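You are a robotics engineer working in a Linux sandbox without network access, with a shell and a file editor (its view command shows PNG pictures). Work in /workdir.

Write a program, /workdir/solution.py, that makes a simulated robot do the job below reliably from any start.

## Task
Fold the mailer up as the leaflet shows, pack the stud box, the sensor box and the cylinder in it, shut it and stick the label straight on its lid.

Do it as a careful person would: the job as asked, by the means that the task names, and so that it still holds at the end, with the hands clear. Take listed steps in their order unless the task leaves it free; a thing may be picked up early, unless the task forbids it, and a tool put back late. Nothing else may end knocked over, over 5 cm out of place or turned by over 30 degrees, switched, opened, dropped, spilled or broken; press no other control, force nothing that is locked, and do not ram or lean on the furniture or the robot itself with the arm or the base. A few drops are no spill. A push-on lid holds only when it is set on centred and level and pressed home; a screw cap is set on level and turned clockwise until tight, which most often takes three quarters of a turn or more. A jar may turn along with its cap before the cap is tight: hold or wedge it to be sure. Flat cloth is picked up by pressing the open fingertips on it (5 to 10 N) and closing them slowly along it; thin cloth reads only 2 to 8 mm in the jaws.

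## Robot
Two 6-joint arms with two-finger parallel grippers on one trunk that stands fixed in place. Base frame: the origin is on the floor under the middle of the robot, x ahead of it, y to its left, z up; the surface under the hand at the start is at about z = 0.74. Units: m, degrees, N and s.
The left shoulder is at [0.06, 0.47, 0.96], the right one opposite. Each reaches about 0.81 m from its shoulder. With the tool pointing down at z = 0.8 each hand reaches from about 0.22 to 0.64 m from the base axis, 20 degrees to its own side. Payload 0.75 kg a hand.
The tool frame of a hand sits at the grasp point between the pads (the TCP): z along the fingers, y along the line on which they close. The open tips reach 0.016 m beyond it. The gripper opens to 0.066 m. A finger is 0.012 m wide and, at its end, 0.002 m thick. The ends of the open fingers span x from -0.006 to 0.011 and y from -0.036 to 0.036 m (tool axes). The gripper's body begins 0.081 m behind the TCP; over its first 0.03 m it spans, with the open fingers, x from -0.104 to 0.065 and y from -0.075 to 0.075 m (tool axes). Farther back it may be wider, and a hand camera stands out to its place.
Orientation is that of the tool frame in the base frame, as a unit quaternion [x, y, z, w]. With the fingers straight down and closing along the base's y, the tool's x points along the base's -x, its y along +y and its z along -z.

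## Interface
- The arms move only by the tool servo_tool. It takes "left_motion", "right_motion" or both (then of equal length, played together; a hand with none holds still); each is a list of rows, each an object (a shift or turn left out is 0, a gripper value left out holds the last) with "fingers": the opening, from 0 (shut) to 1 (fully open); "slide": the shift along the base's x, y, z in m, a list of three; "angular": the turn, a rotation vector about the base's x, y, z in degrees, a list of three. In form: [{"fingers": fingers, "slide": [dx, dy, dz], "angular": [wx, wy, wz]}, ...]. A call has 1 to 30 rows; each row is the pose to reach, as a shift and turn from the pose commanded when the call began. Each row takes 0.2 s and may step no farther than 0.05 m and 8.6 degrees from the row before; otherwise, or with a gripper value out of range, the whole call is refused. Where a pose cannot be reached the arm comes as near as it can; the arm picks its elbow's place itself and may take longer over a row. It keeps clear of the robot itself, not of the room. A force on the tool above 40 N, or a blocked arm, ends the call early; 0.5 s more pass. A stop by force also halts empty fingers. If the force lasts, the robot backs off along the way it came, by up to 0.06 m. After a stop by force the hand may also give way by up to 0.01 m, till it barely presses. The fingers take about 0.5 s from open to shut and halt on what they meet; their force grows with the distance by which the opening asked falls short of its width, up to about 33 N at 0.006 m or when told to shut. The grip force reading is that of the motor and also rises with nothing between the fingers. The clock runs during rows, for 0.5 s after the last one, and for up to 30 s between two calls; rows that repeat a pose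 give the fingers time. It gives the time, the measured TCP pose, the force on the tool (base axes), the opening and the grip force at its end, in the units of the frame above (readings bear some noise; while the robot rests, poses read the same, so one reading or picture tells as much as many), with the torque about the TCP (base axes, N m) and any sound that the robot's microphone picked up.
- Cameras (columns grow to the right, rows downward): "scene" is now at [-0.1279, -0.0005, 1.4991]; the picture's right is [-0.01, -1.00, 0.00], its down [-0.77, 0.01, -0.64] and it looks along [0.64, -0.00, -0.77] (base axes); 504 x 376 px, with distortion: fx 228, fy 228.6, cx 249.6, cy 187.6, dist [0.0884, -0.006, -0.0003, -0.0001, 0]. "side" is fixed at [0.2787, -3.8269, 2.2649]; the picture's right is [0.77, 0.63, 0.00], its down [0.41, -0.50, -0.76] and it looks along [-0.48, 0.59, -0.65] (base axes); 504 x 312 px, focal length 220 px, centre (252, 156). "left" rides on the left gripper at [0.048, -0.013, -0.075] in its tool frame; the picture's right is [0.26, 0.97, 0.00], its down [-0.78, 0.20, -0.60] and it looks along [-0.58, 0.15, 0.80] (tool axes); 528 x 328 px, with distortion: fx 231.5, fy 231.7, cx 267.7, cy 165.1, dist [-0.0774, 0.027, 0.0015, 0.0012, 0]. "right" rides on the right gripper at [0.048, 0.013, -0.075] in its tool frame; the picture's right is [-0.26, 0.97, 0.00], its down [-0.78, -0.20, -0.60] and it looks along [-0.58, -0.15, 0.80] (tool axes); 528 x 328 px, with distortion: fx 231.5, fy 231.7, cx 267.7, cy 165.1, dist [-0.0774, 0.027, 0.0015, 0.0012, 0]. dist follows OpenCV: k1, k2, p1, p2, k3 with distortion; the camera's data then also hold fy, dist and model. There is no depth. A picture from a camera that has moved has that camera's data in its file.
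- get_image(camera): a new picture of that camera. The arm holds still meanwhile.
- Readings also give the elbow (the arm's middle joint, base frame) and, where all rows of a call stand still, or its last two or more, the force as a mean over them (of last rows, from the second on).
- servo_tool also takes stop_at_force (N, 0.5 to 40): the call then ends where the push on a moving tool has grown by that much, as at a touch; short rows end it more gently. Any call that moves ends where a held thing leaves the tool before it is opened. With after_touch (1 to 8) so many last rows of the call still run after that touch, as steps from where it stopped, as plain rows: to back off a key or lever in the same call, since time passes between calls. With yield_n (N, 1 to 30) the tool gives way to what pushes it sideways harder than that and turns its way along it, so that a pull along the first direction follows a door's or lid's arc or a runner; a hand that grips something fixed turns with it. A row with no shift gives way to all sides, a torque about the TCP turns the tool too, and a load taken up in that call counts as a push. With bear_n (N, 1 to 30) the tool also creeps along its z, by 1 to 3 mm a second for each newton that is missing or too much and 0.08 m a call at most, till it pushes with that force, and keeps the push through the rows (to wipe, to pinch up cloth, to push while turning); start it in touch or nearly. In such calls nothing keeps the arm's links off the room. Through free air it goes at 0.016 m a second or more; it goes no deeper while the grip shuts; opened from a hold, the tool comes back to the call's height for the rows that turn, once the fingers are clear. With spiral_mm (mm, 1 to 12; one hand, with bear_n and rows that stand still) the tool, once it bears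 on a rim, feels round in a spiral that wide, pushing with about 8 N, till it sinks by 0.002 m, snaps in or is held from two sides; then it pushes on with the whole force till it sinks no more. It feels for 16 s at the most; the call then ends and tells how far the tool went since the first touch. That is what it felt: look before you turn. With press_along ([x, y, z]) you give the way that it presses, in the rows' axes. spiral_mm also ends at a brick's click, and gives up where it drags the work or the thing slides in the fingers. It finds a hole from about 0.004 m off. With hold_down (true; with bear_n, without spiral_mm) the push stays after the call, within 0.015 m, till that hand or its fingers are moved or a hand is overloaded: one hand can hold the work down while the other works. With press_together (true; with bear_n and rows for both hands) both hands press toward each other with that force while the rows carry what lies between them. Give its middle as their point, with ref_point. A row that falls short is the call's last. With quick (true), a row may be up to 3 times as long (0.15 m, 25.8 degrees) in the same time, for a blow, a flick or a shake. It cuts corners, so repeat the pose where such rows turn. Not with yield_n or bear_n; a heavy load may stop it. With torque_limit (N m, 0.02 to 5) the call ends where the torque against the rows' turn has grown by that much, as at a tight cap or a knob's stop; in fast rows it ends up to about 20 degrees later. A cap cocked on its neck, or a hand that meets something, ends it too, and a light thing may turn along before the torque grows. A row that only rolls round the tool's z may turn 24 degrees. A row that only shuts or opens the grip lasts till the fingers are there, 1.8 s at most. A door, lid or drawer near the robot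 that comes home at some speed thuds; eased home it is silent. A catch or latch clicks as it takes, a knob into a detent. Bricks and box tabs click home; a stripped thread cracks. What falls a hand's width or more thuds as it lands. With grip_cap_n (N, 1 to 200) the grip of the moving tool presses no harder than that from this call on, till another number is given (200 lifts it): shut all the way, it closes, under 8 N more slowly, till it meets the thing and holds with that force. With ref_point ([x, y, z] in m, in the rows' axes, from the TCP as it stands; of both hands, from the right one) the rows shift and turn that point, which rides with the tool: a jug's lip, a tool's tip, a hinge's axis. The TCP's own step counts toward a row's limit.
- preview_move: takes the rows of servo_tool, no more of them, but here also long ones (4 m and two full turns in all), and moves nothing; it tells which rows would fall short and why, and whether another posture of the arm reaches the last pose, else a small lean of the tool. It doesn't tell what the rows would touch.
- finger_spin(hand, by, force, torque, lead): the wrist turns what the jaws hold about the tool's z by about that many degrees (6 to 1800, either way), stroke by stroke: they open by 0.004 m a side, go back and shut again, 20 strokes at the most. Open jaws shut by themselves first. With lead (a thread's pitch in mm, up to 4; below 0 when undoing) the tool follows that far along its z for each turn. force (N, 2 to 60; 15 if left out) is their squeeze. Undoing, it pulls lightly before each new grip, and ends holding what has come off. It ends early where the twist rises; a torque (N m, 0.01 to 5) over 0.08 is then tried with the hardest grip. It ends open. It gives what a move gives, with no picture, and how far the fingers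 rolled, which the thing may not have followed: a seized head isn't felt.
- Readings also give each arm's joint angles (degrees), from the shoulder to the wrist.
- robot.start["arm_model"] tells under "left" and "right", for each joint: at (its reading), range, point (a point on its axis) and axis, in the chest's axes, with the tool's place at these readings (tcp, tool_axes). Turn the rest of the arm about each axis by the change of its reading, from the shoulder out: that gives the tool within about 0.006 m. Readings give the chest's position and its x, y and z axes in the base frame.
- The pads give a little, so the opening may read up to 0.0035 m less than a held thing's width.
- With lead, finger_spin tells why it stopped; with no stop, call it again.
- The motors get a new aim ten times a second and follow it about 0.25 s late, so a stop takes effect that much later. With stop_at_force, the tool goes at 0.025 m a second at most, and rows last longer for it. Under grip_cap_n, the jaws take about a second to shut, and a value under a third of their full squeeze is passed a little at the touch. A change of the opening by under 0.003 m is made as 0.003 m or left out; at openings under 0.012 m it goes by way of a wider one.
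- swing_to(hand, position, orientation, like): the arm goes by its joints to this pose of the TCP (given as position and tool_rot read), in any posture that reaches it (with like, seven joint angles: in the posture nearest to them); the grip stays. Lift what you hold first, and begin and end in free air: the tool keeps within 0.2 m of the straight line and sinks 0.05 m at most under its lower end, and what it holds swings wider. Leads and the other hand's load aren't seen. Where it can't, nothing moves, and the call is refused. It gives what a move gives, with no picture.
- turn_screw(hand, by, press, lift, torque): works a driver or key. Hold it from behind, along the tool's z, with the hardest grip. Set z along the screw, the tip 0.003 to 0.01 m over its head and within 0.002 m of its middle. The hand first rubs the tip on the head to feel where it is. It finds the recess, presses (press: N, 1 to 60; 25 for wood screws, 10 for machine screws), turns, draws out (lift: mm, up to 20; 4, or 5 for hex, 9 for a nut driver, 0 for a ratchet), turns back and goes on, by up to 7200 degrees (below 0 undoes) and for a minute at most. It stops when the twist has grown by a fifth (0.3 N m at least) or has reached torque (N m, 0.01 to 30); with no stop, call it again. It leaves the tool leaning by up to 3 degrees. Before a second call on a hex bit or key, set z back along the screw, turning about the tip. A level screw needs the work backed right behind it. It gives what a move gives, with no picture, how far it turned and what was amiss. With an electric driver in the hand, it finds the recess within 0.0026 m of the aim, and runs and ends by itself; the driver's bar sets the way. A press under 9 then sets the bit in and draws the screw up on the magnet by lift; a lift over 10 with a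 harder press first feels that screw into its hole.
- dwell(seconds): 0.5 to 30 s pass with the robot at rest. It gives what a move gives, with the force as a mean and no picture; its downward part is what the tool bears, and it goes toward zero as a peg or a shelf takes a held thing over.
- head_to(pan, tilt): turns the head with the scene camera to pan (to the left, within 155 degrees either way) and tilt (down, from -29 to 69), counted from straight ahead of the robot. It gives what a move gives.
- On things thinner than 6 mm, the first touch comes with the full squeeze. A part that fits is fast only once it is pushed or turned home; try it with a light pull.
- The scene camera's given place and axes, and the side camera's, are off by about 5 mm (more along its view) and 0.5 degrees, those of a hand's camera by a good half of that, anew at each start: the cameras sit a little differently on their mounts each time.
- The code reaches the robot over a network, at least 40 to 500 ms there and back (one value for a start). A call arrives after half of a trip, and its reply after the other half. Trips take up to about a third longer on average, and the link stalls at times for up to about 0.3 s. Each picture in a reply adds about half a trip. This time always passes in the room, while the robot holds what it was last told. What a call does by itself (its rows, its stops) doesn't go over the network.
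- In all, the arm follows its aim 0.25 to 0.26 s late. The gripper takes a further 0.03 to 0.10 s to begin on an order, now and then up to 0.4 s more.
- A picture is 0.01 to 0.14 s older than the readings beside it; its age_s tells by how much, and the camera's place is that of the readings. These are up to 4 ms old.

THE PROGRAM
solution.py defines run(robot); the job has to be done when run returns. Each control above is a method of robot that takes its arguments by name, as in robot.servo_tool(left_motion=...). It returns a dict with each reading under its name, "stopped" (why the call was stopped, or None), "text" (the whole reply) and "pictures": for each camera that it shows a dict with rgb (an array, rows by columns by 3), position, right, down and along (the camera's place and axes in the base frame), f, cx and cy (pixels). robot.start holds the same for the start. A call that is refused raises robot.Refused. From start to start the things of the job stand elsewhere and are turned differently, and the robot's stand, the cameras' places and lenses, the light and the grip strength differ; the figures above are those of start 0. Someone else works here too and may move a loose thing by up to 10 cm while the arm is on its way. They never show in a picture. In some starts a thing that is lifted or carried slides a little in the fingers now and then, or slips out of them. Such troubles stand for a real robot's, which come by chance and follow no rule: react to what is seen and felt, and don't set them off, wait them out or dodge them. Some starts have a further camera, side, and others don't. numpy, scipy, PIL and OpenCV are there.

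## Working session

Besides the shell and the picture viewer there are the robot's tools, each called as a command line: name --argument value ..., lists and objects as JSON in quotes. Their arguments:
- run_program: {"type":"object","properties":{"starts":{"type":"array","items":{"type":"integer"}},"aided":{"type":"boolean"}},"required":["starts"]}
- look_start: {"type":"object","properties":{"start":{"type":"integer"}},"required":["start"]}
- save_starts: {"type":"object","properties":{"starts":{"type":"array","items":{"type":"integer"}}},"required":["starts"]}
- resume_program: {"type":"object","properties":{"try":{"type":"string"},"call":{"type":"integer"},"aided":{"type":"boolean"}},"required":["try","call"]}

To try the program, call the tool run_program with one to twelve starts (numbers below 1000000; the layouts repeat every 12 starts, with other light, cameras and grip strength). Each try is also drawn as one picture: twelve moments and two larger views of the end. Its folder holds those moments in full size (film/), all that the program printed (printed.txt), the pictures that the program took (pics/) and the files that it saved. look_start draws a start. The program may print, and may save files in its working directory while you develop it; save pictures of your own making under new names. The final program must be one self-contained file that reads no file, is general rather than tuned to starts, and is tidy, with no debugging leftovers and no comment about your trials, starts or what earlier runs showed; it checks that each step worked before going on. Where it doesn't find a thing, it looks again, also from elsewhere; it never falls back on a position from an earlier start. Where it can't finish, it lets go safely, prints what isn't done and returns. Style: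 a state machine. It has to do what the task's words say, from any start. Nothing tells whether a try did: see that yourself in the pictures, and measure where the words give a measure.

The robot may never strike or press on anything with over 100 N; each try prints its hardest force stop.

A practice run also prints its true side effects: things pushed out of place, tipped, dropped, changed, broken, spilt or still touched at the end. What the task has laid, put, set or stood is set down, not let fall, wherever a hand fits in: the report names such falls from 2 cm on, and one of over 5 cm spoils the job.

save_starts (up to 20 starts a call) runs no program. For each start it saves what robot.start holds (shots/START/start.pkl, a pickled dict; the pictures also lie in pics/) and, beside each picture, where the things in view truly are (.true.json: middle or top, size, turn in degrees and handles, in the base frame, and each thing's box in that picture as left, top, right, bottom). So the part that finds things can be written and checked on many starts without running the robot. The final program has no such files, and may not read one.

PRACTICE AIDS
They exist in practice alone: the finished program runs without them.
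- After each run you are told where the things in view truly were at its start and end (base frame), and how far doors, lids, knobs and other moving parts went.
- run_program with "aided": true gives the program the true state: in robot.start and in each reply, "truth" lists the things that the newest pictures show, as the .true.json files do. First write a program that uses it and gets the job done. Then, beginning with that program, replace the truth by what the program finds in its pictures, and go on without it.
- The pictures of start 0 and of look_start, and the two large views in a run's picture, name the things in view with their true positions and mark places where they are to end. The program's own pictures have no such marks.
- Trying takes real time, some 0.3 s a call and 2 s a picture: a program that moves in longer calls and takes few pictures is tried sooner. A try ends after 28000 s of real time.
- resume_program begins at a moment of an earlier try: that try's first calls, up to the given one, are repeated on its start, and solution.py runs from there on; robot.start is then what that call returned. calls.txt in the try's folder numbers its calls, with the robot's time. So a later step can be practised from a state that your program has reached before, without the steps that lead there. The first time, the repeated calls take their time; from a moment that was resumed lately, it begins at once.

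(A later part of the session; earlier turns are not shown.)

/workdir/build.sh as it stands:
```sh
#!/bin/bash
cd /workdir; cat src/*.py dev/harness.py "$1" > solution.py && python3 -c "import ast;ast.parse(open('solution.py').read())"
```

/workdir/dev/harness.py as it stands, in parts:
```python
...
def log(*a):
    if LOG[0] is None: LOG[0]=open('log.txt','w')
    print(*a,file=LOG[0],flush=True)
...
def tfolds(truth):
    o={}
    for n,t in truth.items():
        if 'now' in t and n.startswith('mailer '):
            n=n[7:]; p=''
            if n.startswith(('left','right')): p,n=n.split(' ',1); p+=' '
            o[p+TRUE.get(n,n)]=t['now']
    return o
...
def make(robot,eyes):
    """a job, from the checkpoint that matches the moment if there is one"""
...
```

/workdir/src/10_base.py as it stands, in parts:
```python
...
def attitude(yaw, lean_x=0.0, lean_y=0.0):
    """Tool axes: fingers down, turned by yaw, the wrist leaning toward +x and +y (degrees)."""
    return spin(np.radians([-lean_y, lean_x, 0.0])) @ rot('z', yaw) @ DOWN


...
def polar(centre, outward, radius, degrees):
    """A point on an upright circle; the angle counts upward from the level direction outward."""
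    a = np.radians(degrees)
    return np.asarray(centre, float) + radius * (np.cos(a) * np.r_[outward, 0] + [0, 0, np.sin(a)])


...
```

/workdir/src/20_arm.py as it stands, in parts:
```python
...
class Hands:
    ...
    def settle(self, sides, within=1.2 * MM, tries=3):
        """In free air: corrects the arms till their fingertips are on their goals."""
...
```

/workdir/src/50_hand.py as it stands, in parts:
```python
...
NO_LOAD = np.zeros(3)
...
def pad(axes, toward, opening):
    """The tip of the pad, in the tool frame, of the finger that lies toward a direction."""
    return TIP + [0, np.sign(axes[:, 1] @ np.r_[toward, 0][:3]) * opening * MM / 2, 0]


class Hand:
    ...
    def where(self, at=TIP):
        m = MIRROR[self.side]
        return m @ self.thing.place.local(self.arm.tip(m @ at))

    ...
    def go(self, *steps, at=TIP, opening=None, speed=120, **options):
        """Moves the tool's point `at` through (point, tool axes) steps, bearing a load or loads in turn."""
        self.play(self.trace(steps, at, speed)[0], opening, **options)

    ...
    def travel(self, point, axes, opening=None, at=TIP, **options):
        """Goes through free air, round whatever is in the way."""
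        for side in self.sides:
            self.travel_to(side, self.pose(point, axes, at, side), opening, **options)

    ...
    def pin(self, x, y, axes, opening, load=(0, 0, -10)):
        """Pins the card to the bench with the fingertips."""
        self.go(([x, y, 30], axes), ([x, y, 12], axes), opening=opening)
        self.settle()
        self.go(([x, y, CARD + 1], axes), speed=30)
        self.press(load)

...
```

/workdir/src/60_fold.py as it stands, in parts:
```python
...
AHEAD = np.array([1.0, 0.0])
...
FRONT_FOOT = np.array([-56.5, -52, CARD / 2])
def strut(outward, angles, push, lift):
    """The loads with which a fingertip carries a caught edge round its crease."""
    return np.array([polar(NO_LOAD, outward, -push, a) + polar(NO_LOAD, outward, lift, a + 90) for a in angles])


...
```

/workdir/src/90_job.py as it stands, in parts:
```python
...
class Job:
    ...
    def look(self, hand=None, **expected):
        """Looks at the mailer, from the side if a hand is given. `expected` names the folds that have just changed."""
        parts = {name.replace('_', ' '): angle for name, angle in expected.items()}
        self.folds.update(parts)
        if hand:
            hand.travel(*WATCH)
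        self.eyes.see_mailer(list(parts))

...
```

```bash
cd /workdir; cat src/90_job.py
```

```text
# ---------------------------------------------------------------- the job

WATCH = ([0, 225, 150], attitude(-90, 0, 15))     # from where a hand's camera sees the whole mailer
FLOOR_PIN = (0, 72, attitude(-90, 0, 28), 44)


class Job:
    """The state machine. Each state does one step, checks it, and gives the next state."""

    def __init__(self, robot):
        self.hands, self.bench = Hands(robot), Bench()
        self.eyes = Eyes(self.hands, self.bench)
        self.mailer, self.folds = self.bench.mailer, self.bench.folds
        self.left, self.right, self.both = (Hand(self.hands, self.bench, self.mailer, *sides)
                                            for sides in (['left'], ['right'], SIDES))
        self.packed, self.troubles = [], {}

    def look(self, hand=None, **expected):
        """Looks at the mailer, from the side if a hand is given. `expected` names the folds that have just changed."""
        parts = {name.replace('_', ' '): angle for name, angle in expected.items()}
        self.folds.update(parts)
        if hand:
            hand.travel(*WATCH)
        self.eyes.see_mailer(list(parts))

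    def station(self, x, y):
        """A place for the mailer, moved left if the flat blank would meet the feeder there."""
        corners = self.bench.feeder.world([[x, y, 0] for x in (-38, FEEDER[0][1]) for y in FEEDER[1]])
        return Place(x, max(y, corners[:, 1].max() + 0.19 + y), 0)

    def drag(self, goal):
        """Slides the mailer to another place, with a fingertip on each flat side wall."""
        start = self.mailer.place
        way = np.array([goal.x - start.x, goal.y - start.y, 1.25 * (goal.angle - start.angle)])
        places = [start.shifted(*way * f) for f in np.linspace(0, 1, 7)]

        def pose(side, place, height):
            point = place.world([0, SIGN[side] * 130, height])
            R = attitude(-90 * SIGN[side], np.clip((0.30 - point[0]) * 250, 0, 22), 20 * SIGN[side])
            return point - R @ TIP, R

        def move(legs, speed, loads=None):
            self.hands.play(self.hands.trace({s: [pose(s, *leg) for leg in legs] for s in SIDES}, speed)[0], loads=loads)

        for side in SIDES:
            self.both.travel_to(side, pose(side, start, 50), 0)
        move([(start, 12)], 0.1)
        self.both.settle()
        move([(start, CARD + 1)], 0.03)
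        self.both.press([0, 1.5, -8])
        loads = {s: [self.hands[s].load + 3.5 * unit(pose(s, goal, 0)[0] - pose(s, start, 0)[0])] * 8 for s in SIDES}
        move([(place, CARD + 1) for place in places], 0.06, loads)
        self.both.let_go([0, 0, 50])
        self.mailer.place = goal

    def take_item(self, name):
        """Grips an item on the bench. Gives the hand in the item's frame, and the point and tool axes of the grip."""
        thing, width = self.bench.items[name], ITEMS[name][1]
        hand = self.left.at(thing)
        for _ in range(4):
            _, x, axes = choose_item_grasp(hand, name)
            hand.travel([x, 0, 75], axes, 66)
            before = thing.place
            self.eyes.see_item(name, hand.side)
            if np.linalg.norm(thing.place.origin - before.origin) > 20 * MM or abs(thing.place.angle - before.angle) > 15:
                continue
            hand.go(([x, 0, 30], axes), opening=width + 15)
            hand.settle()
            hand.go(([x, 0, 6.5], axes), speed=50)
            hand.grip(0, cap=15, rows=5)
            if abs(hand.opening() + 1 - width) < 5:
                hand.arm.cargo = cargo_spheres(name, x * axes[0, 0])
                return hand, x, axes
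            hand.grip(66)
            hand.shift([0, 0, 70])
        raise Trouble('the %s could not be gripped' % name)

    def release_item(self, hand, name, gap):
        hand.grip(ITEMS[name][1] + gap)
        hand.arm.cargo = np.zeros((0, 4))
        hand.back_off(85)

    # ------------------------------------------------------------ states

    def survey(self):
        for side in SIDES:
            self.both.travel_to(side, rest_pose(side), 66)
        self.eyes.see_bench()
        for side in SIDES:
            for pose in survey_poses(side, self.mailer.place):
                self.both.travel_to(side, pose)
                self.eyes.sight(side)
            self.both.travel_to(side, rest_pose(side))
        self.eyes.calibrate()
        return 'make room'

    def make_room(self):
        """Sets aside the items that lie where the mailer is to be folded."""
        stations = [self.station(x, 0.06) for x in (0.30, 0.405)]

        def room(name, place):
            return min(distance_to_blank(name, place, station) for station in stations)

        crowding = [name for name, thing in self.bench.items.items() if room(name, thing.place) < 42]
        if not crowding:
            return 'square up'
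        name = max(crowding, key=lambda n: choose_item_grasp(self.left.at(self.bench.items[n]), n)[0])
        hand, x, axes = self.take_item(name)
        now = hand.thing.place
        spots = [Place(x, y, now.angle + turn) for x in np.arange(0.28, 0.59, 0.02) for y in np.arange(0.32, 0.52, 0.02)
                 for turn in (0, wrap(-now.angle, 180), wrap(90 - now.angle, 180))]
        for spot in sorted(spots, key=lambda s: np.linalg.norm(s.origin - now.origin) + abs(s.angle - now.angle) * MM):
            there = hand.at(Thing(spot))
            q = hand.arm.reach(*there.pose([x, 0, 7], axes))
            if (min(room(name, spot), distance_to_blank(name, spot, self.mailer.place) + 30) > 55 and q is not None
                    and abs(q[5] - hand.arm.goal[5]) < 2 and distance_to_items(self.bench, name, spot) > 35
                    and gaps(*hand.arm.spheres(q, 66 * MM), self.bench.blocks([name, 'bench', *PANELS])).min() > 8 * MM):
                break
        else:
            raise Trouble('there is no room for the %s' % name)
        hand.go(([x, 0, 34], axes), carrying=True)
        there.go(([x, 0, 34], axes), ([x, 0, 16], axes), carrying=True)
        there.settle()
        there.go(([x, 0, 7], axes), speed=40)
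        self.release_item(there, name, 15)
        hand.thing.place = spot
        self.eyes.see_item(name, hand.side)
        return 'make room'

    def square_up(self):
        goal = self.station(0.30, 0.06)
        self.look(self.both)
        place = self.mailer.place
        if max(abs(place.x - goal.x), abs(place.y - goal.y)) < 14 * MM and abs(place.angle) < 4:
            return 'back wall'
        self.drag(goal)
        return 'square up'

    def back_wall(self):
        holder = (-15, -50, attitude(-90, -12, 22), 0)
        self.right.travel([*holder[:2], 50], *holder[2:])
        self.right.pin(*holder, load=[2, -1, -13])
        self.look()
        for _ in range(4):
            if self.folds['lid'] > 17:
                break
            lift_lid(self.left)
            self.look(self.left, lid=27)
        else:
            raise Trouble('the lid could not be lifted')
        pinch_lid(self.left, self.folds['lid'])
        if self.left.opening() < 1:
            raise Trouble('the lid could not be gripped')
        raise_back_wall(self.left)
        self.right.let_go([0, 0, 15], [-15, 160, 66])
        crease_back_wall(self.left)
        self.look(self.both, back=73, lid=-48, left_back_ear=-12, right_back_ear=-12)
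        if self.folds['back'] < 60 or self.folds['lid'] > -25:
            raise Trouble('the back wall does not stand')
        return 'move up'

    def move_up(self):
        goal = self.station(0.405, 0.06)
        place = self.mailer.place
        if max(abs(place.x - goal.x), abs(place.y - goal.y) / 2) < 8 * MM and abs(place.angle) < 5:
            return 'front wall'
        self.drag(goal)
        self.look(self.both)
        return 'move up'

    def front_wall(self):
        holder = (9, 72, attitude(-66, 4, 35), 0)
        self.right.travel([*holder[:2], 50], *holder[2:])
        self.right.pin(*holder, load=[-3, 0, -14])
        self.look()
        for _ in range(4):
            if self.folds['front'] > 17:
                break
            lift_front_wall(self.left)
            self.look(front=30)
        else:
            raise Trouble('the front wall could not be lifted')
        push_front_wall(self.left, (85, 35), (72, 10), (55, 13))
        push_front_wall(self.left, *[(55, a) for a in range(20, 130, 12)], push=2.5)
        self.right.let_go([0, 0, 15], [0, 75, 66])
        push_front_wall(self.left, (55, 138), (55, 146), (55, 152), push=14)
        self.hands.dwell(10)
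        push_front_wall(self.left, (55, 140), (55, 120), (58, 90), (62, 60), (85, 60), (110, 70))
        self.look(self.both, front=87, left_front_ear=-12, right_front_ear=-12)
        if self.folds['front'] < 72:
            raise Trouble('the front wall does not stand')
        return 'left side'

    def fold_ears(self, hand, pushed):
        for end in ('back', 'front'):
            name = '%s %s ear' % (hand.side, end)
            for _ in range(3):
                if self.folds[name] > 60:
                    break
                fold_ear(hand, end, self.folds[end], self.folds[end] + np.array(pushed[end]))
                self.look(hand, **{name: 82, end: self.folds[end]})
            else:
                raise Trouble('the %s does not stay in' % name)

    def crease_side(self, hand):
        outer, top, inner = (hand.side + ' ' + part for part in ('outer', 'top', 'inner'))
        for _ in range(4):
            if self.folds[top] + self.folds[inner] > 22:
                break
            lift_inner_wall(hand)
            self.look(hand, **{top: 18, inner: 14})
        else:
            raise Trouble('the %s inner wall could not be lifted' % hand.side)
        pinch_inner_wall(hand, self.folds[top] + self.folds[inner])
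        if hand.opening() < 1:
            raise Trouble('the %s inner wall could not be gripped' % hand.side)
        crease_side_wall(hand)
        self.look(hand, **{outer: 45, top: 35, inner: 15})

    def lock_side(self, hand):
        clicks = self.hands.clicks
        roll_side_wall(hand)
        squeeze_side_wall(hand)
        for _ in range(4):
            wipe_side_wall(hand)
            if self.hands.clicks >= clicks + 2:
                break
        seat_side_wall(hand)
        self.look(hand, **{hand.side + ' ' + part: 90 for part in ('outer', 'top', 'inner', 'front ear', 'back ear')})
        if self.hands.clicks < clicks + 2:
            raise Trouble('the %s wall did not lock' % hand.side)

    def left_side(self):
        self.right.travel([*FLOOR_PIN[:2], 80], *FLOOR_PIN[2:])
        self.right.pin(*FLOOR_PIN)
        self.look()
        self.fold_ears(self.left, {'back': (7, 13), 'front': (-10, -4)})
        self.crease_side(self.left)
        return 'left lock'

    def left_lock(self):
        self.right.let_go([0, 20, 80])
        self.look(back=self.folds['back'])
        back = self.folds['back']
        self.right.travel(*at_back_wall(back + 2, 85), 34)
        self.right.go(at_back_wall(back + 2, 50))
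        self.right.settle()
        self.right.go(at_back_wall(back), speed=60)
        self.right.grip(0, rows=4)
        if self.right.opening() < 1:
            raise Trouble('the back wall could not be gripped')
        self.right.go(at_back_wall(80), at_back_wall(90), speed=40)
        self.look(back=90)
        nudge_front_wall(self.left)
        self.look(self.left, front=87)
        self.lock_side(self.left)
        self.right.grip(30)
        self.right.back_off(85)
        self.look(self.right, back=90, front=90)
        return 'right side'

    def right_side(self):
        hold_side_wall(self.left)
        if self.left.opening() < 4:
            raise Trouble('the left wall could not be gripped')
        self.mailer.place = self.station(0.355, 0.11)
        self.left.go(([0, 95, 37], astride()), speed=60)
        self.left.go(([0, 95, 35], astride()), speed=30, load=[0, 0, -3])
        self.look(self.right)
        self.fold_ears(self.right, {'back': (0, 0), 'front': (0, 0)})
        self.crease_side(self.right)
        return 'right lock'

    def right_lock(self):
        self.lock_side(self.right)
        self.mailer.place = Place(0.36, 0.07, 0)
        self.left.go(([0, 95, 37], astride()), speed=60)
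        self.left.relax()
        self.left.grip(30)
        self.left.back_off(80)
        self.look(self.both, lid=self.folds['lid'])
        return 'pack'

    def pack(self):
        name = next((name for name in ITEMS if name not in self.packed), None)
        if name is None:
            return 'flap'
        hand, x, axes = self.take_item(name)
        hand.go(([x, 0, 60], axes), carrying=True)
        hand.thing.place = None
        (y, lean), width = BERTHS[name], ITEMS[name][1]
        pitch = np.degrees(np.arcsin(-axes[0, 2]))
        held = np.sign(axes[0, 0] * DOWN[0, 0])
        axes, x = attitude(0, held * pitch, lean), 4 + held * x
        self.left.travel([x - 10, y + 85 * np.tan(np.radians(lean)), 105], axes, carrying=True)
        self.left.go(([x, y, 80], axes), ([x, y, 30], axes), carrying=True)
        self.left.settle()
        self.left.go(([x, y, 9 + width / 2 * np.sin(np.radians(abs(lean)))], axes), speed=40)
        self.release_item(self.left, name, 7)
        self.eyes.see_packed(name)
        self.packed.append(name)
        return 'pack'

    def flap(self):
        self.look(self.both, lid=self.folds['lid'])
        fold_flap(self.left, self.folds['lid'])
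        self.look(self.both, flap=72, lid=self.folds['lid'])
        if self.folds['flap'] < 55:
            raise Trouble('the flap does not stay bent')
        return 'wings'

    def wings(self):
        bend_wings(self.both, self.folds['lid'])
        self.look(self.both, left_wing=42, right_wing=42, lid=self.folds['lid'])
        squeeze_wings(self.both, self.folds['lid'])
        self.look(self.both, left_wing=93, right_wing=93, lid=self.folds['lid'])
        if min(self.folds['left wing'], self.folds['right wing']) < 85:
            raise Trouble('the wings do not stay upright')
        return 'shut'

    def shut(self):
        swing_lid(self.left, self.folds['lid'])
        self.folds.update(lid=71, flap=112)
        point, axes = on_lid_top(70)
        self.right.travel(point + [0, 35, 45], axes, 0)
        self.right.go((point, axes), speed=50)
        self.left.grip(self.left.opening() + 16)
        self.left.shift(-100 * self.left.axes()[:, 2] + [-10, 0, 15])
        self.right.go(*[on_lid_top(lid) for lid in (76, 82, 87, 91)], speed=30)
        self.right.press([0, 0, -10])
        self.right.let_go([0, 0, 60])
        self.look(self.both, lid=90, flap=90)
        if self.folds['lid'] < 86:
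            raise Trouble('the lid does not stay shut')
        return 'label'

    def label(self):
        for side in SIDES:
            self.both.travel_to(side, rest_pose(side), 66)
        self.eyes.see_label()
        grasp = choose_label_grasp(self.hands, self.bench)
        hand = Hand(self.hands, self.bench, self.bench.label, grasp.side)
        helper = self.left if grasp.side == 'right' else self.right
        near, grip, lifted = grasp.taking()
        hand.travel(*near, 26)
        self.eyes.see_label(grasp.side)
        hand.go(grasp.step(75, back=30))
        hand.settle()
        hand.go(grip, speed=50)
        hand.grip(0, rows=5)
        hand.go(lifted, speed=30)
        self.eyes.see_held_label(grasp)
        self.bench.label.place = None
        hand = hand.at(Thing(label_goal(self.mailer.place)))
        above, *down, out, away = grasp.laying()
        hand.travel(*above)
        hand.go(down[0])
        hand.settle()
        hand.go(*down[1:], speed=25)
        presser, axes = helper.at(hand.thing), attitude(-90, 0, 20)
        presser.travel([0, 30, LID_TOP + 50], axes, 50)
        self.dab(presser, axes, (0, 20))
        hand.grip(6)
        hand.go(out, speed=25)
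        hand.go(away)
        presser.let_go([0, 0, 15])
        hand.travel_to(hand.side, rest_pose(hand.side))
        for y in (0, 38, -20, -38):
            self.dab(presser, axes, (0, y))
            presser.let_go([0, 0, 15])
        self.look(self.both, lid=90)
        return 'finish'

    def dab(self, hand, axes, spot):
        hand.go(([*spot, LID_TOP + 14], axes))
        hand.settle()
        hand.go(([*spot, LID_TOP + 2], axes), speed=30)
        hand.press([0, 0, -5])

    def finish(self):
        for side in SIDES:
            self.both.travel_to(side, rest_pose(side))
        return 'done'

    def recover(self):
        """Lets go of whatever is held, draws both hands back and looks at everything anew."""
        for hand in (self.left, self.right):
            hand.relax()
            hand.grip(min(hand.opening() + 25, 66))
            hand.arm.cargo = np.zeros((0, 4))
            hand.back_off(70)
        for side in SIDES:
            self.both.travel_to(side, rest_pose(side), 66)
        self.eyes.see_all()

    def step(self, state):
        try:
            return getattr(self, state.replace(' ', '_'))()
        except Trouble as trouble:
            self.troubles[state] = self.troubles.get(state, 0) + 1
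            if self.troubles[state] > 3:
                raise
            print('%s: %s; trying again' % (state, trouble))
            self.recover()
            return state
```

```bash
cd /workdir; cat src/30_view.py
```

```text
# ---------------------------------------------------------------- pictures

class View:
    """A picture, with the motor angles at which a hand camera took it."""

    def __init__(self, picture, arm=None):
        self.arm = arm
        self.q = None if arm is None else arm.q.copy()
        self.width = None if arm is None else arm.width
        self.lens = (picture['f'], picture.get('fy', picture['f']), picture['cx'], picture['cy'])
        self.dist = np.array(picture.get('dist', np.zeros(5)), float)
        self.given = (np.array(picture['position']), Rotation.from_matrix(
            np.array([picture['right'], picture['down'], picture['along']]).T).as_matrix())
        self.rgb = cv2.GaussianBlur(np.asarray(picture['rgb'], np.float32), (0, 0), 0.7)
        self.gray = self.rgb.mean(2)
        self.warm = self.rgb[..., 0] - self.rgb[..., 2]
        self.tint = self.warm / (3 * self.gray + 20)
        self.camera = self.given if arm is None else arm.camera()

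    def project(self, points, camera=None):
        c, R = camera or self.camera
        X = (np.asarray(points) - c) @ R
        z = np.maximum(X[..., 2], 1e-3)
        x, y = X[..., 0] / z, X[..., 1] / z
        k1, k2, p1, p2, _ = self.dist
        r2 = np.minimum(x * x + y * y, 4.0)
        g = 1 + k1 * r2 + k2 * r2 * r2
        fx, fy, cx, cy = self.lens
        return np.stack([fx * (x * g + 2 * p1 * x * y + p2 * (r2 + 2 * x * x)) + cx,
                         fy * (y * g + p1 * (r2 + 2 * y * y) + 2 * p2 * x * y) + cy], -1)

    def sample(self, image, uv):
        return map_coordinates(image, [uv[..., 1], uv[..., 0]], order=1, cval=np.nan)

    def normals(self, points, tangents, outward, camera=None):
        """Pixels of edge points and the edge's normals there, pointing outward."""
        uv = self.project(points, camera)
        t = unit(self.project(points + tangents * MM, camera) - uv)
        n = np.stack([t[:, 1], -t[:, 0]], -1)
        return uv, n * np.sign(((self.project(points + outward * MM, camera) - uv) * n).sum(1))[:, None]

    def resample(self, points):
        uv = self.project(points).astype(np.float32)
        return cv2.remap(self.rgb, uv[..., 0], uv[..., 1], cv2.INTER_LINEAR)


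def robust_step(J, r, scale, prior):
    """The step x that best makes J x = r, with outliers beyond scale, and its information matrix."""
    x = np.zeros(J.shape[1])
    for _ in range(6):
        w = 1 / (1 + ((r - J @ x) / scale) ** 2)
        A = J.T @ (J * w[:, None])
        x = np.linalg.solve(A + prior, J.T @ (w * r))
    return x, A


def polyline_samples(lines, step):
    """Points along half of a symmetric outline, mirrored too, with their outward normals."""
    points, normals = [], []
    for line in lines:
        for a, b in zip(np.array(line[:-1], float), np.array(line[1:], float)):
            n, t = max(1, int(np.linalg.norm(b - a) / step)), unit(b - a)
            for f in (np.arange(n) + 0.5) / n:
                for sign in (1, -1):
                    points.append([*(a + f * (b - a)) * [1, sign], 0])
                    normals.append([-t[1], t[0] * sign, 0])
    return np.array(points), np.array(normals)


# The flat blank in mm: X runs toward the lid, Y to the left, from the middle of the floor panel.
BLANK_EDGES = [[(-119.5, 12), (-119.5, 93)], [(-117, 99), (-117, 122), (-103, 147.5), (-61, 147.5)],
               [(-58, 150), (-58, 161)], [(-54.5, 170), (-52.5, 230), (-42, 230)], [(-17, 230), (17, 230)],
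               [(42, 230), (52.5, 230), (54.5, 170)], [(58, 161), (58, 150)],
               [(61, 147.5), (103, 147.5), (117, 122), (117, 103)],
               [(127, 103.5), (136.5, 117.5), (150, 130.5), (169, 141), (204.5, 141), (222.5, 90)],
               [(242, 83), (270, 83), (283, 77), (288.7, 64), (288.7, 0)]]
BLANK_HALF = [p for line in BLANK_EDGES[:8] for p in line] + [(120, 88)] + BLANK_EDGES[8] + BLANK_EDGES[9]
BLANK = np.array(BLANK_HALF + [(x, -y) for x, y in BLANK_HALF[::-1]], np.float32)
EDGE_POINTS, EDGE_NORMALS = polyline_samples(BLANK_EDGES, 6)


def cardness(view):
    """From +1 on brown card to -1 on the blue bench; 0 on what is dark or of another colour."""
    return np.clip((view.tint - 0.05) / 0.08, -1, 1) * np.clip((view.gray - 30) / 15, 0, 1) * (view.tint < 0.42)


def blank_edges(view, place, camera, radius):
    """Seeks the blank's rim near where it should be. Gives its points, pixels, normals and offsets."""
    points, outward = place.world(EDGE_POINTS), EDGE_NORMALS @ place.R.T
    points[:, 2] += np.where(((camera[0] - points) * outward).sum(1) > 0, 0.5, 3.0) * MM
    uv, n = view.normals(points, np.cross(outward, [0, 0, 1]), outward, camera)
    s = np.arange(-radius - 4, radius + 4.01, 0.5)
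    line = uv[:, None] + s[None, :, None] * n[:, None]
    tint, gray, warm = (view.sample(image, line) for image in (view.tint, view.gray, view.warm))
    fits = (tint[:, :-16] > 0.10) & (tint[:, 16:] < tint[:, :-16] - 0.16) & (gray[:, 16:] > 28)
    slope = np.nan_to_num(np.where(fits, warm[:, 7:-9] - warm[:, 9:-7], 0))
    near = np.clip(slope.argmax(1)[:, None] + np.arange(-2, 3), 0, slope.shape[1] - 1)
    w = np.maximum(np.take_along_axis(slope, near, 1), 0) ** 2
    offset = (w * s[8:-8][near]).sum(1) / (w.sum(1) + 1e-9)
    ok = (slope.max(1) > 3) & (((points - camera[0]) @ camera[1])[:, 2] > 0.03)
    return points[ok], uv[ok], n[ok], offset[ok]


def blank_match(view, card, place, camera):
    """How well card lies just inside, and bench just outside, the blank's rim."""
    inner, outer = (np.nan_to_num(view.sample(card, view.project(place.world(EDGE_POINTS + d * EDGE_NORMALS), camera)))
                    for d in (-7, 7))
    return float(np.sum(inner - outer))


def fit_camera(view, place, search):
    """The true pose of a hand camera from the flat blank, its information matrix and the rim points seen."""
    c, R = view.camera
    if search:
        card, pivot = cv2.GaussianBlur(cardness(view), (0, 0), 3), view.arm.pose(view.q)[0]
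        best = np.zeros(3)
        for step, n in ((2.0, 3), (0.8, 1)):
            grid = best + np.radians(step) * (np.indices((2 * n + 1,) * 3).reshape(3, -1).T - n)
            best = max(grid, key=lambda v: blank_match(view, card, place, (pivot + spin(v) @ (c - pivot), spin(v) @ R)))
        c, R = pivot + spin(best) @ (c - pivot), spin(best) @ R
    for radius in (14, 10, 6, 4, 3, 2, 2) if search else (6, 4, 2, 2):
        points, uv, n, offset = blank_edges(view, place, (c, R), radius)
        if len(points) < 25:
            return (c, R), np.zeros((6, 6)), 0
        J = np.array([((view.project(points, (c + e[:3], spin(e[3:]) @ R)) - uv) * n).sum(1) / 1e-5
                      for e in np.eye(6) * 1e-5]).T
        x, A = robust_step(J, offset, max(0.7, radius / 4), np.diag([1e4] * 3 + [300] * 3) * (3 if radius > 6 else 0.2))
        c, R = c + x[:3], spin(x[3:]) @ R
    return (c, R), A, int(np.sum(np.abs(offset - J @ x) < 1.0))


def find_blank(view):
    """The place of the flat blank in a scene picture, or None."""
    cell = 4 * MM
    x, y = np.meshgrid(np.arange(-0.15, 0.9, cell), np.arange(-0.6, 0.75, cell), indexing='ij')
    uv = view.project(np.stack([x, y, np.full_like(x, TABLE)], -1))
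    card = np.nan_to_num(view.sample(cardness(view), uv)).astype(np.float32) * (x > 0.19) * (x < 0.72)
    best = (0, None)
    for angle in range(-90, 91, 3):
        shape = np.zeros((161, 161), np.uint8)
        cv2.fillPoly(shape, [np.round((BLANK @ rot('z', angle)[:2, :2].T)[:, ::-1] / 4 + 80).astype(np.int32)], 1)
        pattern = 2.0 * shape - cv2.dilate(shape, np.ones((11, 11)))
        score = cv2.matchTemplate(card.astype(np.float32), pattern.astype(np.float32), cv2.TM_CCORR)
        i, j = np.unravel_index(score.argmax(), score.shape)
        if score[i, j] / np.abs(pattern).sum() > best[0]:
            best = (score[i, j] / np.abs(pattern).sum(), Place(x[i + 80, 0], y[0, j + 80], angle))
    return fit_blank([view], best[1], (4, 3, 2, 2))[0] if best[0] > 0.35 else None


def fit_blank(views, place, radii):
    """Refines the place of the flat blank. Also gives the number of rim points that agree."""
    for radius in radii:
        J, r = [], []
        for view in views:
            points, uv, n, offset = blank_edges(view, place, view.camera, radius)
            arm = points - place.origin
            J.append(np.array([((view.project(points + d * 1e-5) - uv) * n).sum(1) / 1e-5
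                               for d in (np.array([1, 0, 0]), np.array([0, 1, 0]), np.cross([0, 0, 1], arm))]).T)
            r.append(offset)
        J, r = np.vstack(J), np.concatenate(r)
        x, _ = robust_step(J, r, max(1.0, radius / 3), np.eye(3) * 100)
        place = place.shifted(x[0], x[1], np.degrees(x[2]))
    return place, int(np.sum(np.abs(r - J @ x) < 1.5))


# ---------------------------------------------------------------- calibration

def finger_edges():
    """Points and tangents along the outline of the open fingers as their camera sees them."""
    corners = np.array([[-9.87, 35, -9], [-1.83, 33, 15.9], [8.41, 33.1, 15.9], [13.76, 43, -9]]) * MM
    spans = (np.linspace(0, 0.92, 8), np.linspace(0.2, 0.8, 6), np.linspace(0.08, 1, 8))
    points = np.vstack([a + f[:, None] * (b - a) for a, b, f in zip(corners, corners[1:], spans)])
    tangents = np.vstack([np.tile(unit(b - a), (len(f), 1)) for a, b, f in zip(corners, corners[1:], spans)])
    return np.vstack([points, points * [1, -1, 1]]), np.vstack([tangents, tangents * [1, -1, 1]])


def fit_mount(views):
    """How a hand camera sits on its mount, from the outline of its open fingers. Also the information matrix."""
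    view, side = views[0], views[0].arm.side
    gray = np.mean([v.gray for v in views], 0)
    points, tangents = finger_edges()
    middles = np.repeat(points.reshape(2, -1, 3).mean(1), len(points) // 2, 0)
    x, prior = np.zeros(6), np.diag([1 / 0.003 ** 2] * 3 + [1 / 0.005 ** 2] * 3)

    def camera(x):
        return CAMERA_AT[side] + x[:3], CAMERA_AXES[side] @ spin(x[3:])

    for radius in (16, 10, 5, 2, 2):
        uv, n = view.normals(points, tangents, unit(points - middles), camera(x))
        s = np.arange(-radius - 1, radius + 1.01, 0.25)
        profile = np.nan_to_num(view.sample(gray, uv[:, None] + s[None, :, None] * n[:, None]))
        slope = (profile[:, 8:] - profile[:, :-8]) * (radius < 3 or profile[:, :-8] < np.median(profile[:, 0]) + 15)
        ok = slope.max(1) > 8
        J = np.array([((view.project(points, camera(x + e)) - uv) * n).sum(1) / 1e-5 for e in np.eye(6) * 1e-5]).T[ok]
        x, A = robust_step(J, s[4:-4][slope.argmax(1)][ok] + J @ x, max(0.5, radius / 3), prior)
    return x, A + prior


CAL_SPREAD = np.r_[np.radians([1.0, 1.0, 1.0, 3.0, 3.0, 3.0]), [0.003] * 3, [0.005] * 3, [0.001] * 3]


def calibrate(arms, sightings, places, seen):
    """Fits both arms' errors, and the places at which the blank lay, to the camera poses found from it.

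    sightings: (view, index of the place); seen: the places as the scene camera gave them."""
    mounts = {side: fit_mount([v for v, _ in sightings if v.arm.side == side])
              for side in SIDES if any(v.arm.side == side for v, _ in sightings)}
    for search in (True, False):
        found = []
        for view, k in sightings:
            view.camera = view.arm.camera(view.q)
            (c, R), A, count = fit_camera(view, places[k], search and not view.arm.cal.any())
            if count >= 35:
                spread = 1.5 * np.linalg.inv(A + np.eye(6)) + np.diag([0.0007 ** 2] * 3 + [0.002 ** 2] * 3)
                found.append((view, k, places[k].local(c), places[k].R.T @ R, np.linalg.inv(np.linalg.cholesky(spread))))

        def unpack(x):
            return {'left': x[:15], 'right': x[15:30]}, [s.shifted(*d) for s, d in zip(seen, x[30:].reshape(-1, 3))]

        def errors(x):
            cals, at = unpack(x)
            out = [x[:30] / np.tile(CAL_SPREAD, 2) * np.tile([1] * 6 + [0.1] * 6 + [1] * 3, 2),
                   (x[30:].reshape(-1, 3) / [0.007, 0.007, 0.7]).ravel()]
            out += [np.linalg.cholesky(A).T @ (cals[side][6:12] - m) for side, (m, A) in mounts.items()]
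            for view, k, c, R, weight in found:
                c0, R0 = view.arm.camera(view.q, cals[view.arm.side])
                out.append(weight @ np.r_[at[k].world(c) - c0, unspin(at[k].R @ R @ R0.T)])
            return np.concatenate(out)

        x = np.r_[arms['left'].cal, arms['right'].cal,
                  np.ravel([(p.x - s.x, p.y - s.y, p.angle - s.angle) for p, s in zip(places, seen)])]
        scale = np.r_[CAL_SPREAD, CAL_SPREAD, np.tile([0.005, 0.005, 0.5], len(seen))]
        fit = least_squares(errors, x, loss='soft_l1', f_scale=1.5, x_scale=scale, max_nfev=6)
        cals, places = unpack(fit.x)
        for side in mounts:
            arms[side].cal = cals[side].copy()
    return places, {side: sum(f[0].arm.side == side for f in found) for side in SIDES}, fit.cost / max(1, len(found))
```

```bash
cd /workdir; ls runs | tail -12; for s in 0 8; do echo "--- $s"; awk '/=== front wall/{p=1} p' runs/071_start$s*/log.txt | cut -c1-200 | head -34; done; echo; tail -32 runs/071_start4*/log.txt | cut -c1-220
```

```text
066_start2
067_start2
068_start2
069_start2
070_start0
070_start11
070_start4
070_start8
071_start0
071_start11
071_start4
071_start8
--- 0
=== front wall call 134 t=250
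135 travel.travel_to m(0,0,2,a0,t0) li=-46 | r(9,-72,50)e(0,0,0)f(-4,-4,2)w0
136 front_wall.pin m(0,0,2,a0,t0)  | r(9,-72,11)e(0,1,-1)f(-5,-4,3)w0
137 front_wall.pin m(0,1,1,a0,t0)  | r(10,-70,8)e(1,2,4)f(-1,-2,5)w0
138 pin.press m(0,1,1,a0,t0)  | r(10,-70,8)e(1,2,4)f(3,-2,18)w0
141 SEE  m(0,1,1,a0,t0)  | r(10,-70,8)e(1,2,4)f(3,-2,18)w0
142 travel.travel_to m(0,0,1,a0,t0)  | l(-106,-56,55)e(-1,-1,1)f(-2,4,2)w42
143 lift_front_wall.lift_edge m(0,0,1,a0,t0)  | l(-108,-58,14)e(-2,-2,0)f(1,-2,2)w42
147 lift_front_wall.lift_edge m(0,0,1,a0,t0)  | l(-106,-55,6)e(-0,1,2)f(0,1,16)w42
148 lift_front_wall.lift_edge m(0,0,1,a0,t0)  | l(-101,-55,6)e(-3,1,2)f(-11,8,11)w44
149 lift_front_wall.lift_edge m(1,1,1,a-1,t0)  | l(-96,-53,8)e(0,2,-3)f(-5,-4,-4)w44
150 lift_front_wall.lift_edge m(2,1,1,a-1,t0)  | l(-51,-48,57)e(6,8,-5)f(-3,5,2)w42
151 front_wall.lift_front_wall m(2,1,1,a-1,t0)  | l(-100,-55,68)e(-1,0,-1)f(-1,-0,-4)w42
154 SEE fr m(2,1,1,a-1,t0)  | l(-100,-55,68)e(-1,0,-1)f(-1,-0,-4)w42
155 travel.travel_to m(0,0,1,a0,t0)  | l(-105,-54,54)e(-0,2,-0)f(0,-1,1)w42
156 lift_front_wall.lift_edge m(0,0,1,a0,t0)  | l(-107,-52,13)e(-2,4,-1)f(0,-2,1)w42
160 lift_front_wall.lift_edge m(0,0,1,a0,t0)  | l(-106,-53,6)e(-0,2,1)f(-6,13,8)w42
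161 lift_front_wall.lift_edge m(0,0,1,a0,t0)  | l(-98,-54,6)e(0,1,2)f(-10,6,6)w44
162 lift_front_wall.lift_edge m(0,0,1,a0,t0)  | l(-98,-54,8)e(-1,1,-3)f(-10,2,-3)w44
163 lift_front_wall.lift_edge m(0,0,1,a0,t0)  | l(-50,-51,60)e(7,4,-3)f(-3,6,1)w42
164 front_wall.lift_front_wall m(0,0,1,a0,t0)  | l(-97,-60,74)e(3,-4,5)f(2,-3,-2)w42
167 SEE fr m(0,0,1,a0,t0)  | l(-97,-60,74)e(3,-4,5)f(2,-3,-2)w42
168 travel.travel_to m(0,0,1,a0,t0)  | l(-103,-57,56)e(2,-1,2)f(1,-2,2)w42
169 lift_front_wall.lift_edge m(0,0,1,a0,t0)  | l(-104,-57,16)e(1,-1,3)f(0,0,2)w42
173 lift_front_wall.lift_edge m(0,0,1,a0,t0)  | l(-105,-55,6)e(0,0,2)f(-4,7,6)w42
174 lift_front_wall.lift_edge m(0,0,1,a0,t0)  | l(-98,-55,6)e(0,1,2)f(-10,7,6)w43
175 lift_front_wall.lift_edge m(0,0,1,a0,t0) fr=3 | l(-97,-54,9)e(-0,1,-2)f(-8,1,-4)w44
176 lift_front_wall.lift_edge m(0,0,1,a-1,t0) fr=0 | l(-50,-50,60)e(7,6,-3)f(-3,5,-0)w42
177 front_wall.lift_front_wall m(0,0,1,a-1,t0)  | l(-101,-56,69)e(-1,-1,0)f(-0,1,-3)w42
180 SEE fr m(0,0,1,a-1,t0)  | l(-101,-56,69)e(-1,-1,0)f(-0,1,-3)w42
181 travel.travel_to m(0,0,1,a0,t0)  | l(-103,-56,56)e(2,-1,2)f(0,-0,1)w42
182 lift_front_wall.lift_edge m(0,0,1,a0,t0)  | l(-104,-55,15)e(1,-0,2)f(0,-1,2)w42
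184 lift_front_wall.lift_edge m(0,0,1,a0,t0)  | l(-106,-54,6)e(-1,1,2)f(-6,11,10)w43
185 lift_front_wall.lift_edge m(0,0,1,a0,t0)  | l(-97,-54,6)e(1,1,2)f(-9,7,8)w43
--- 8
=== front wall call 103 t=179
104 travel.travel_to m(0,0,2,a0,t0)  | r(10,-73,50)e(1,-1,0)f(-2,-2,1)w0
105 front_wall.pin m(0,0,2,a0,t0)  | r(8,-73,13)e(-1,-1,1)f(-4,-4,2)w0
109 front_wall.pin m(0,0,1,a0,t0)  | r(10,-70,8)e(1,2,4)f(-4,-3,1)w0
110 pin.press m(1,0,1,a0,t0)  | r(11,-70,8)e(2,2,4)f(3,-2,14)w0
113 SEE  m(1,0,1,a0,t0)  | r(11,-70,8)e(2,2,4)f(3,-2,14)w0
114 travel.travel_to m(0,0,1,a0,t0)  | l(-104,-54,55)e(1,1,1)f(-2,5,1)w42
115 lift_front_wall.lift_edge m(0,0,1,a0,t0)  | l(-105,-56,12)e(0,-0,-1)f(0,-1,2)w42
119 lift_front_wall.lift_edge m(0,0,1,a0,t0)  | l(-105,-55,6)e(-0,1,2)f(-4,7,8)w42
120 lift_front_wall.lift_edge m(0,1,1,a0,t0)  | l(-98,-55,6)e(0,1,2)f(-12,7,6)w43
121 lift_front_wall.lift_edge m(2,0,1,a-1,t0) fr=2 | l(-96,-54,9)e(1,2,-2)f(-8,0,-4)w43
122 lift_front_wall.lift_edge m(4,1,1,a-2,t0) fr=0 | l(-50,-50,60)e(7,5,-3)f(-4,6,0)w42
123 front_wall.lift_front_wall m(4,1,1,a-2,t0)  | l(-99,-56,68)e(0,-1,-1)f(-0,-3,-2)w42
126 SEE fr m(4,1,1,a-2,t0)  | l(-99,-56,68)e(0,-1,-1)f(-0,-3,-2)w42
127 travel.travel_to m(0,0,1,a0,t0)  | l(-105,-58,55)e(-0,-2,1)f(-1,-0,1)w42
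128 lift_front_wall.lift_edge m(0,0,1,a0,t0)  | l(-103,-57,16)e(2,-2,3)f(0,-1,2)w42
132 lift_front_wall.lift_edge m(0,0,1,a0,t0)  | l(-104,-56,6)e(1,-1,2)f(-1,1,10)w42
133 lift_front_wall.lift_edge m(0,0,1,a0,t0)  | l(-98,-55,6)e(0,1,2)f(-9,5,6)w43
134 lift_front_wall.lift_edge m(1,0,1,a-1,t0)  | l(-97,-53,8)e(0,2,-3)f(-8,0,-4)w43
135 lift_front_wall.lift_edge m(1,0,1,a-1,t0)  | l(-51,-49,60)e(6,6,-2)f(-4,6,1)w42
136 front_wall.lift_front_wall m(1,0,1,a-1,t0)  | l(-99,-59,72)e(1,-4,3)f(3,-4,-3)w42
139 SEE fr m(1,0,1,a-1,t0)  | l(-99,-59,72)e(1,-4,3)f(3,-4,-3)w42
140 travel.travel_to m(0,0,1,a0,t0)  | l(-105,-57,58)e(0,-2,4)f(1,-1,2)w42
141 lift_front_wall.lift_edge m(0,0,1,a0,t0)  | l(-106,-56,16)e(-1,-1,3)f(1,-2,1)w42
144 lift_front_wall.lift_edge m(0,0,1,a0,t0)  | l(-104,-56,6)e(1,-1,2)f(-4,8,13)w42
145 lift_front_wall.lift_edge m(0,0,1,a0,t0)  | l(-98,-56,6)e(0,-1,2)f(-10,7,10)w43
146 lift_front_wall.lift_edge m(1,0,1,a0,t0)  | l(-97,-55,7)e(0,1,-4)f(-7,2,-4)w43
147 lift_front_wall.lift_edge m(1,0,1,a-1,t0)  | l(-52,-51,57)e(5,5,-6)f(-4,6,1)w42
148 front_wall.lift_front_wall m(1,0,1,a-1,t0)  | l(-99,-55,67)e(0,0,-2)f(1,-2,-2)w42
151 SEE fr m(1,0,1,a-1,t0)  | l(-99,-55,67)e(0,0,-2)f(1,-2,-2)w42
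152 travel.travel_to m(0,0,1,a0,t0)  | l(-106,-56,53)e(-1,-0,-1)f(-0,-2,2)w42
153 lift_front_wall.lift_edge m(0,0,1,a0,t0)  | l(-107,-56,13)e(-2,-0,-0)f(1,-1,3)w42
157 lift_front_wall.lift_edge m(0,0,1,a0,t0)  | l(-105,-55,6)e(0,1,2)f(-2,1,12)w42
158 lift_front_wall.lift_edge m(0,0,1,a0,t0)  | l(-97,-55,6)e(1,1,2)f(-11,6,8)w43

84 back_wall.pinch_lid m(0,0,1,a-1,t0) ba=7 li=63 | l(124,87,102)e(2,1,-0)f(-4,4,-0)w66
85 pinch_lid.grip m(0,0,1,a-1,t0) Lw=4 li=77 | l(126,87,102)e(4,1,-0)f(3,2,0)w4
86 back_wall.raise_back_wall m(-1,1,1,a1,t0) ba=108 Lw=7 li=-50 | l(82,91,140)e(6,5,-1)f(12,-2,-1)w5
87 back_wall.raise_back_wall m(-1,1,1,a1,t0) ba=131 Lw=-0 li=-69 | l(56,91,129)e(12,5,8)f(13,3,8)w3
   [88] right hand out of reach, approached as far as the arm can: row 1 (row 1: the arm would meet the robot's body; short by 0.014 m and 2.0 degrees)
88 let_go.relax m(-1,1,1,a1,t0)  | r(-18,52,3)e(0,0,-0)f(-6,-6,10)w0
Traceback (most recent call last):
  File "solution.py", line 1808, in drive
    state=job.step(state) if retry and (retry is True or state in retry) else getattr(job,state.replace(' ','_'))()
                                                                              ~~~~~~~~~~~~~~~~~~~~~~~~~~~~~~~~~~~^^
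  File "solution.py", line 1415, in back_wall
    self.right.let_go([0, 0, 15], [-15, 160, 66])
    ~~~~~~~~~~~~~~~~~^^^^^^^^^^^^^^^^^^^^^^^^^^^^
  File "solution.py", line 868, in let_go
    self.relax()
    ~~~~~~~~~~^^
  File "solution.py", line 858, in relax
    self.play({side: [self.hands[side].q.copy()] for side in self.sides}, load=NO_LOAD)
    ~~~~~~~~~^^^^^^^^^^^^^^^^^^^^^^^^^^^^^^^^^^^^^^^^^^^^^^^^^^^^^^^^^^^^^^^^^^^^^^^^^^
  File "solution.py", line 803, in play
    self.hands.play(plans, fingers, loads, **options)
    ~~~~~~~~~~~~~~~^^^^^^^^^^^^^^^^^^^^^^^^^^^^^^^^^^
  File "solution.py", line 1796, in played
    try: play(self,plans,*a,**k)
         ~~~~^^^^^^^^^^^^^^^^^^^
  File "solution.py", line 302, in play
    aims = aims[self.send(aims, **options):]
                ~~~~~~~~~^^^^^^^^^^^^^^^^^
  File "solution.py", line 336, in send
    raise Trouble('a move was cut short (%s)' % stopped)
<run_path>.Trouble: a move was cut short (out of reach)
```

```bash
cd /workdir; cat dev/e10.py dev/e9.py; ls old/src_ctx6; grep -n "def catch" -A32 old/src_ctx6/*.py | head -60
```

```text
def run(robot):
    H,d=load(robot,'/workdir/runs/032_start2/ck_over.pkl'); F=Folder(H,d['P']); a=H['right']
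    H.press('right',F.place.R@[-5,0,-15]); look(F); T(F,'held'); out=np.array([-1.,0]); Z=np.zeros(3)
    for y,lean,down,push in ((-55,-11,4,6),(-50,-11,4,4),(-58,-11,4,2),(-52,-11,2,4),(-56,-11,6,6),(-53,-11,0,3)):
        A=attitude(-96,lean,12); w=.042; at=pad(A,out,w); C=[-56.5,y,1.5]
        F.catch_edge('left',[-119.5,y],out,A,w,down,push); T(F,'caught %d %d z%.1f'%(down,push,F.place.local(H['left'].tip(at))[2]),['left'])
        bs=(3,6,9,12,15)
        F.go('left',*[(polar(C,out,61,b),A) for b in bs],at=at,load=[-polar(Z,out,push,b)+[0,0,4] for b in bs],speed=.05); T(F,'lifted')
        F.go('left',(polar(C,out,61,1),A),at=at,speed=.05,load=-polar(Z,out,push,20))
        F.go('left',([-124,y,3],A),([-124,y,12],A),at=at,load=[Z,Z]); look(F)
def run(robot):
    H,d=load(robot,'/workdir/runs/032_start2/ck_over.pkl'); F=Folder(H,d['P']); AH=attitude(66,4,-35); Z=np.zeros(3)
    H.press('right',F.place.R@[-4,0,-14]); look(F)
    y=-52; A=attitude(-96,-11,12); out=np.array([-1.,0]); w=.042; at=pad(A,out,w); C=[-56.5,y,1.5]
    F.catch_edge('left',[-119.5,y],out,A,w); T(F,'caught')
    bs=range(5,66,5)
    F.go('left',*[(polar(C,out,61,b),A) for b in bs],at=at,load=[polar(Z,out,-4-b*.02,b)+polar(Z,out,4+b*.02,b+90) for b in bs],speed=.08); T(F,'lifted')
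    F.go('left',(polar(C,out,62,45),A),(polar(C,out,72,30),A),at=at,load=[Z,Z,Z]); T(F,'off',[]); look(F)
    def AP(b): return attitude(np.interp(b,[20,100],[-90,-70]),np.interp(b,[20,100],[-11,-32]),np.interp(b,[20,100],[12,15]))
    def need(b): return polar(Z,out,(.0097*(b-max(0,.55*(b-14))))/.055,b+90)
    at=pad(A,out,.018)
    F.go('left',(polar(C,out,70,10),AP(20)),fingers=.018,at=at); 
    F.go('left',(polar(C,out,55,13),AP(20)),at=at); T(F,'under')
    for bs in ((20,30,40,50),(60,70,80),(90,100),(110,122)):
        F.go('left',*[(polar(C,out,55,b),AP(b)) for b in bs],speed=.08,at=at,load=[need(b) for b in bs]); T(F,'push %d'%bs[-1])
    H.shoot('scene')
    F.let_go('right',15); F.go('right',([9,-150,70],AH)); T(F,'holder off'); look(F)
    for bs in ((135,145),(155,),(165,)):
        F.go('left',*[(polar(C,out,55,b),AP(b)) for b in bs],speed=.08,at=at,load=[need(b) for b in bs]); T(F,'push %d'%bs[-1],['left'])
    H.shoot('scene')
    F.go('left',*[(polar(C,out,r,b),AP(b)) for r,b in ((55,150),(55,120),(58,90),(62,60),(85,60))],at=at,load=[Z,Z]); T(F,'free',[])
    save('front',H,P=F.place)
10_base.py
20_arm.py
25_box.py
30_view.py
40_survey.py
50_hand.py
60_fold.py
70_shut.py
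old/src_ctx6/50_hand.py:83:    def catch_edge(self, edge, outward, axes, opening, down=4, push=4):
old/src_ctx6/50_hand.py-84-        """Sets a fingertip on the bench beside an edge of the card and slides it against that edge."""
old/src_ctx6/50_hand.py-85-        edge, out, at = np.r_[edge, 0], np.r_[outward, 0], pad(axes, outward, opening)
old/src_ctx6/50_hand.py-86-        self.go((edge + 5 * out + [0, 0, 8], axes), at=at, opening=opening)
old/src_ctx6/50_hand.py-87-        self.settle()
old/src_ctx6/50_hand.py-88-        self.go((edge + 5 * out, axes), at=at, speed=20, load=[NO_LOAD, [0, 0, -down]])
old/src_ctx6/50_hand.py-89-        self.go((edge - 2 * out, axes), at=at, speed=12, load=-push * out - [0, 0, down])
```

```bash
cd /workdir; cat > dev/a2.py <<'EOF'
RESUME=('071_start8',103)
def run(robot):
    job,state=make(robot,TrueEyes); self=job; hand=job.left
    holder = (9, 72, attitude(-66, 4, 35), 0)
    self.right.travel([*holder[:2], 50], *holder[2:])
    self.right.pin(*holder, load=[-6, 0, -24])
    self.look()
    for yaw,lx,ly,push,lift in ((-96,-11,12,4,4),(-100,-10,8,8,2),(-100,-20,8,6,2),(-90,-10,0,6,2),(-96,-11,12,10,3)):
        log('TRIAL',yaw,lx,ly,push,lift)
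        axes=attitude(yaw,lx,ly); at=pad(axes,-AHEAD,42); edge=np.array([-119.5,-52,0]); out=np.array([-1.,0,0])
        hand.travel(edge+6*out+[0,0,30],axes,42,at)
        hand.go((edge+6*out+[0,0,9],axes),at=at); hand.settle()
        hand.go((edge+6*out,axes),at=at,speed=20,load=[NO_LOAD,[0,0,-3]])
        hand.go((edge-out,axes),at=at,speed=12,load=[push,0,-3])
        top=0
        for a in (3,6,9,12,15):
            hand.go((polar(FRONT_FOOT,-AHEAD,61,a),axes),at=at,load=strut(-AHEAD,[a],push,lift)[0],speed=30)
            f=tfolds(job.hands.robot.truth)['front']; log('   a',a,'front',f,'pad',hand.where(at))
            if a==3: job.hands.robot.get_image(camera='left')
            if f<top-1: break
            top=max(top,f)
        print(yaw,lx,ly,push,lift,'top',top,'last',f)
        hand.go((polar(FRONT_FOOT,-AHEAD,70,a),axes),at=at,load=NO_LOAD); self.look()
EOF
./build.sh dev/a2.py
```

```text
(no output)
```

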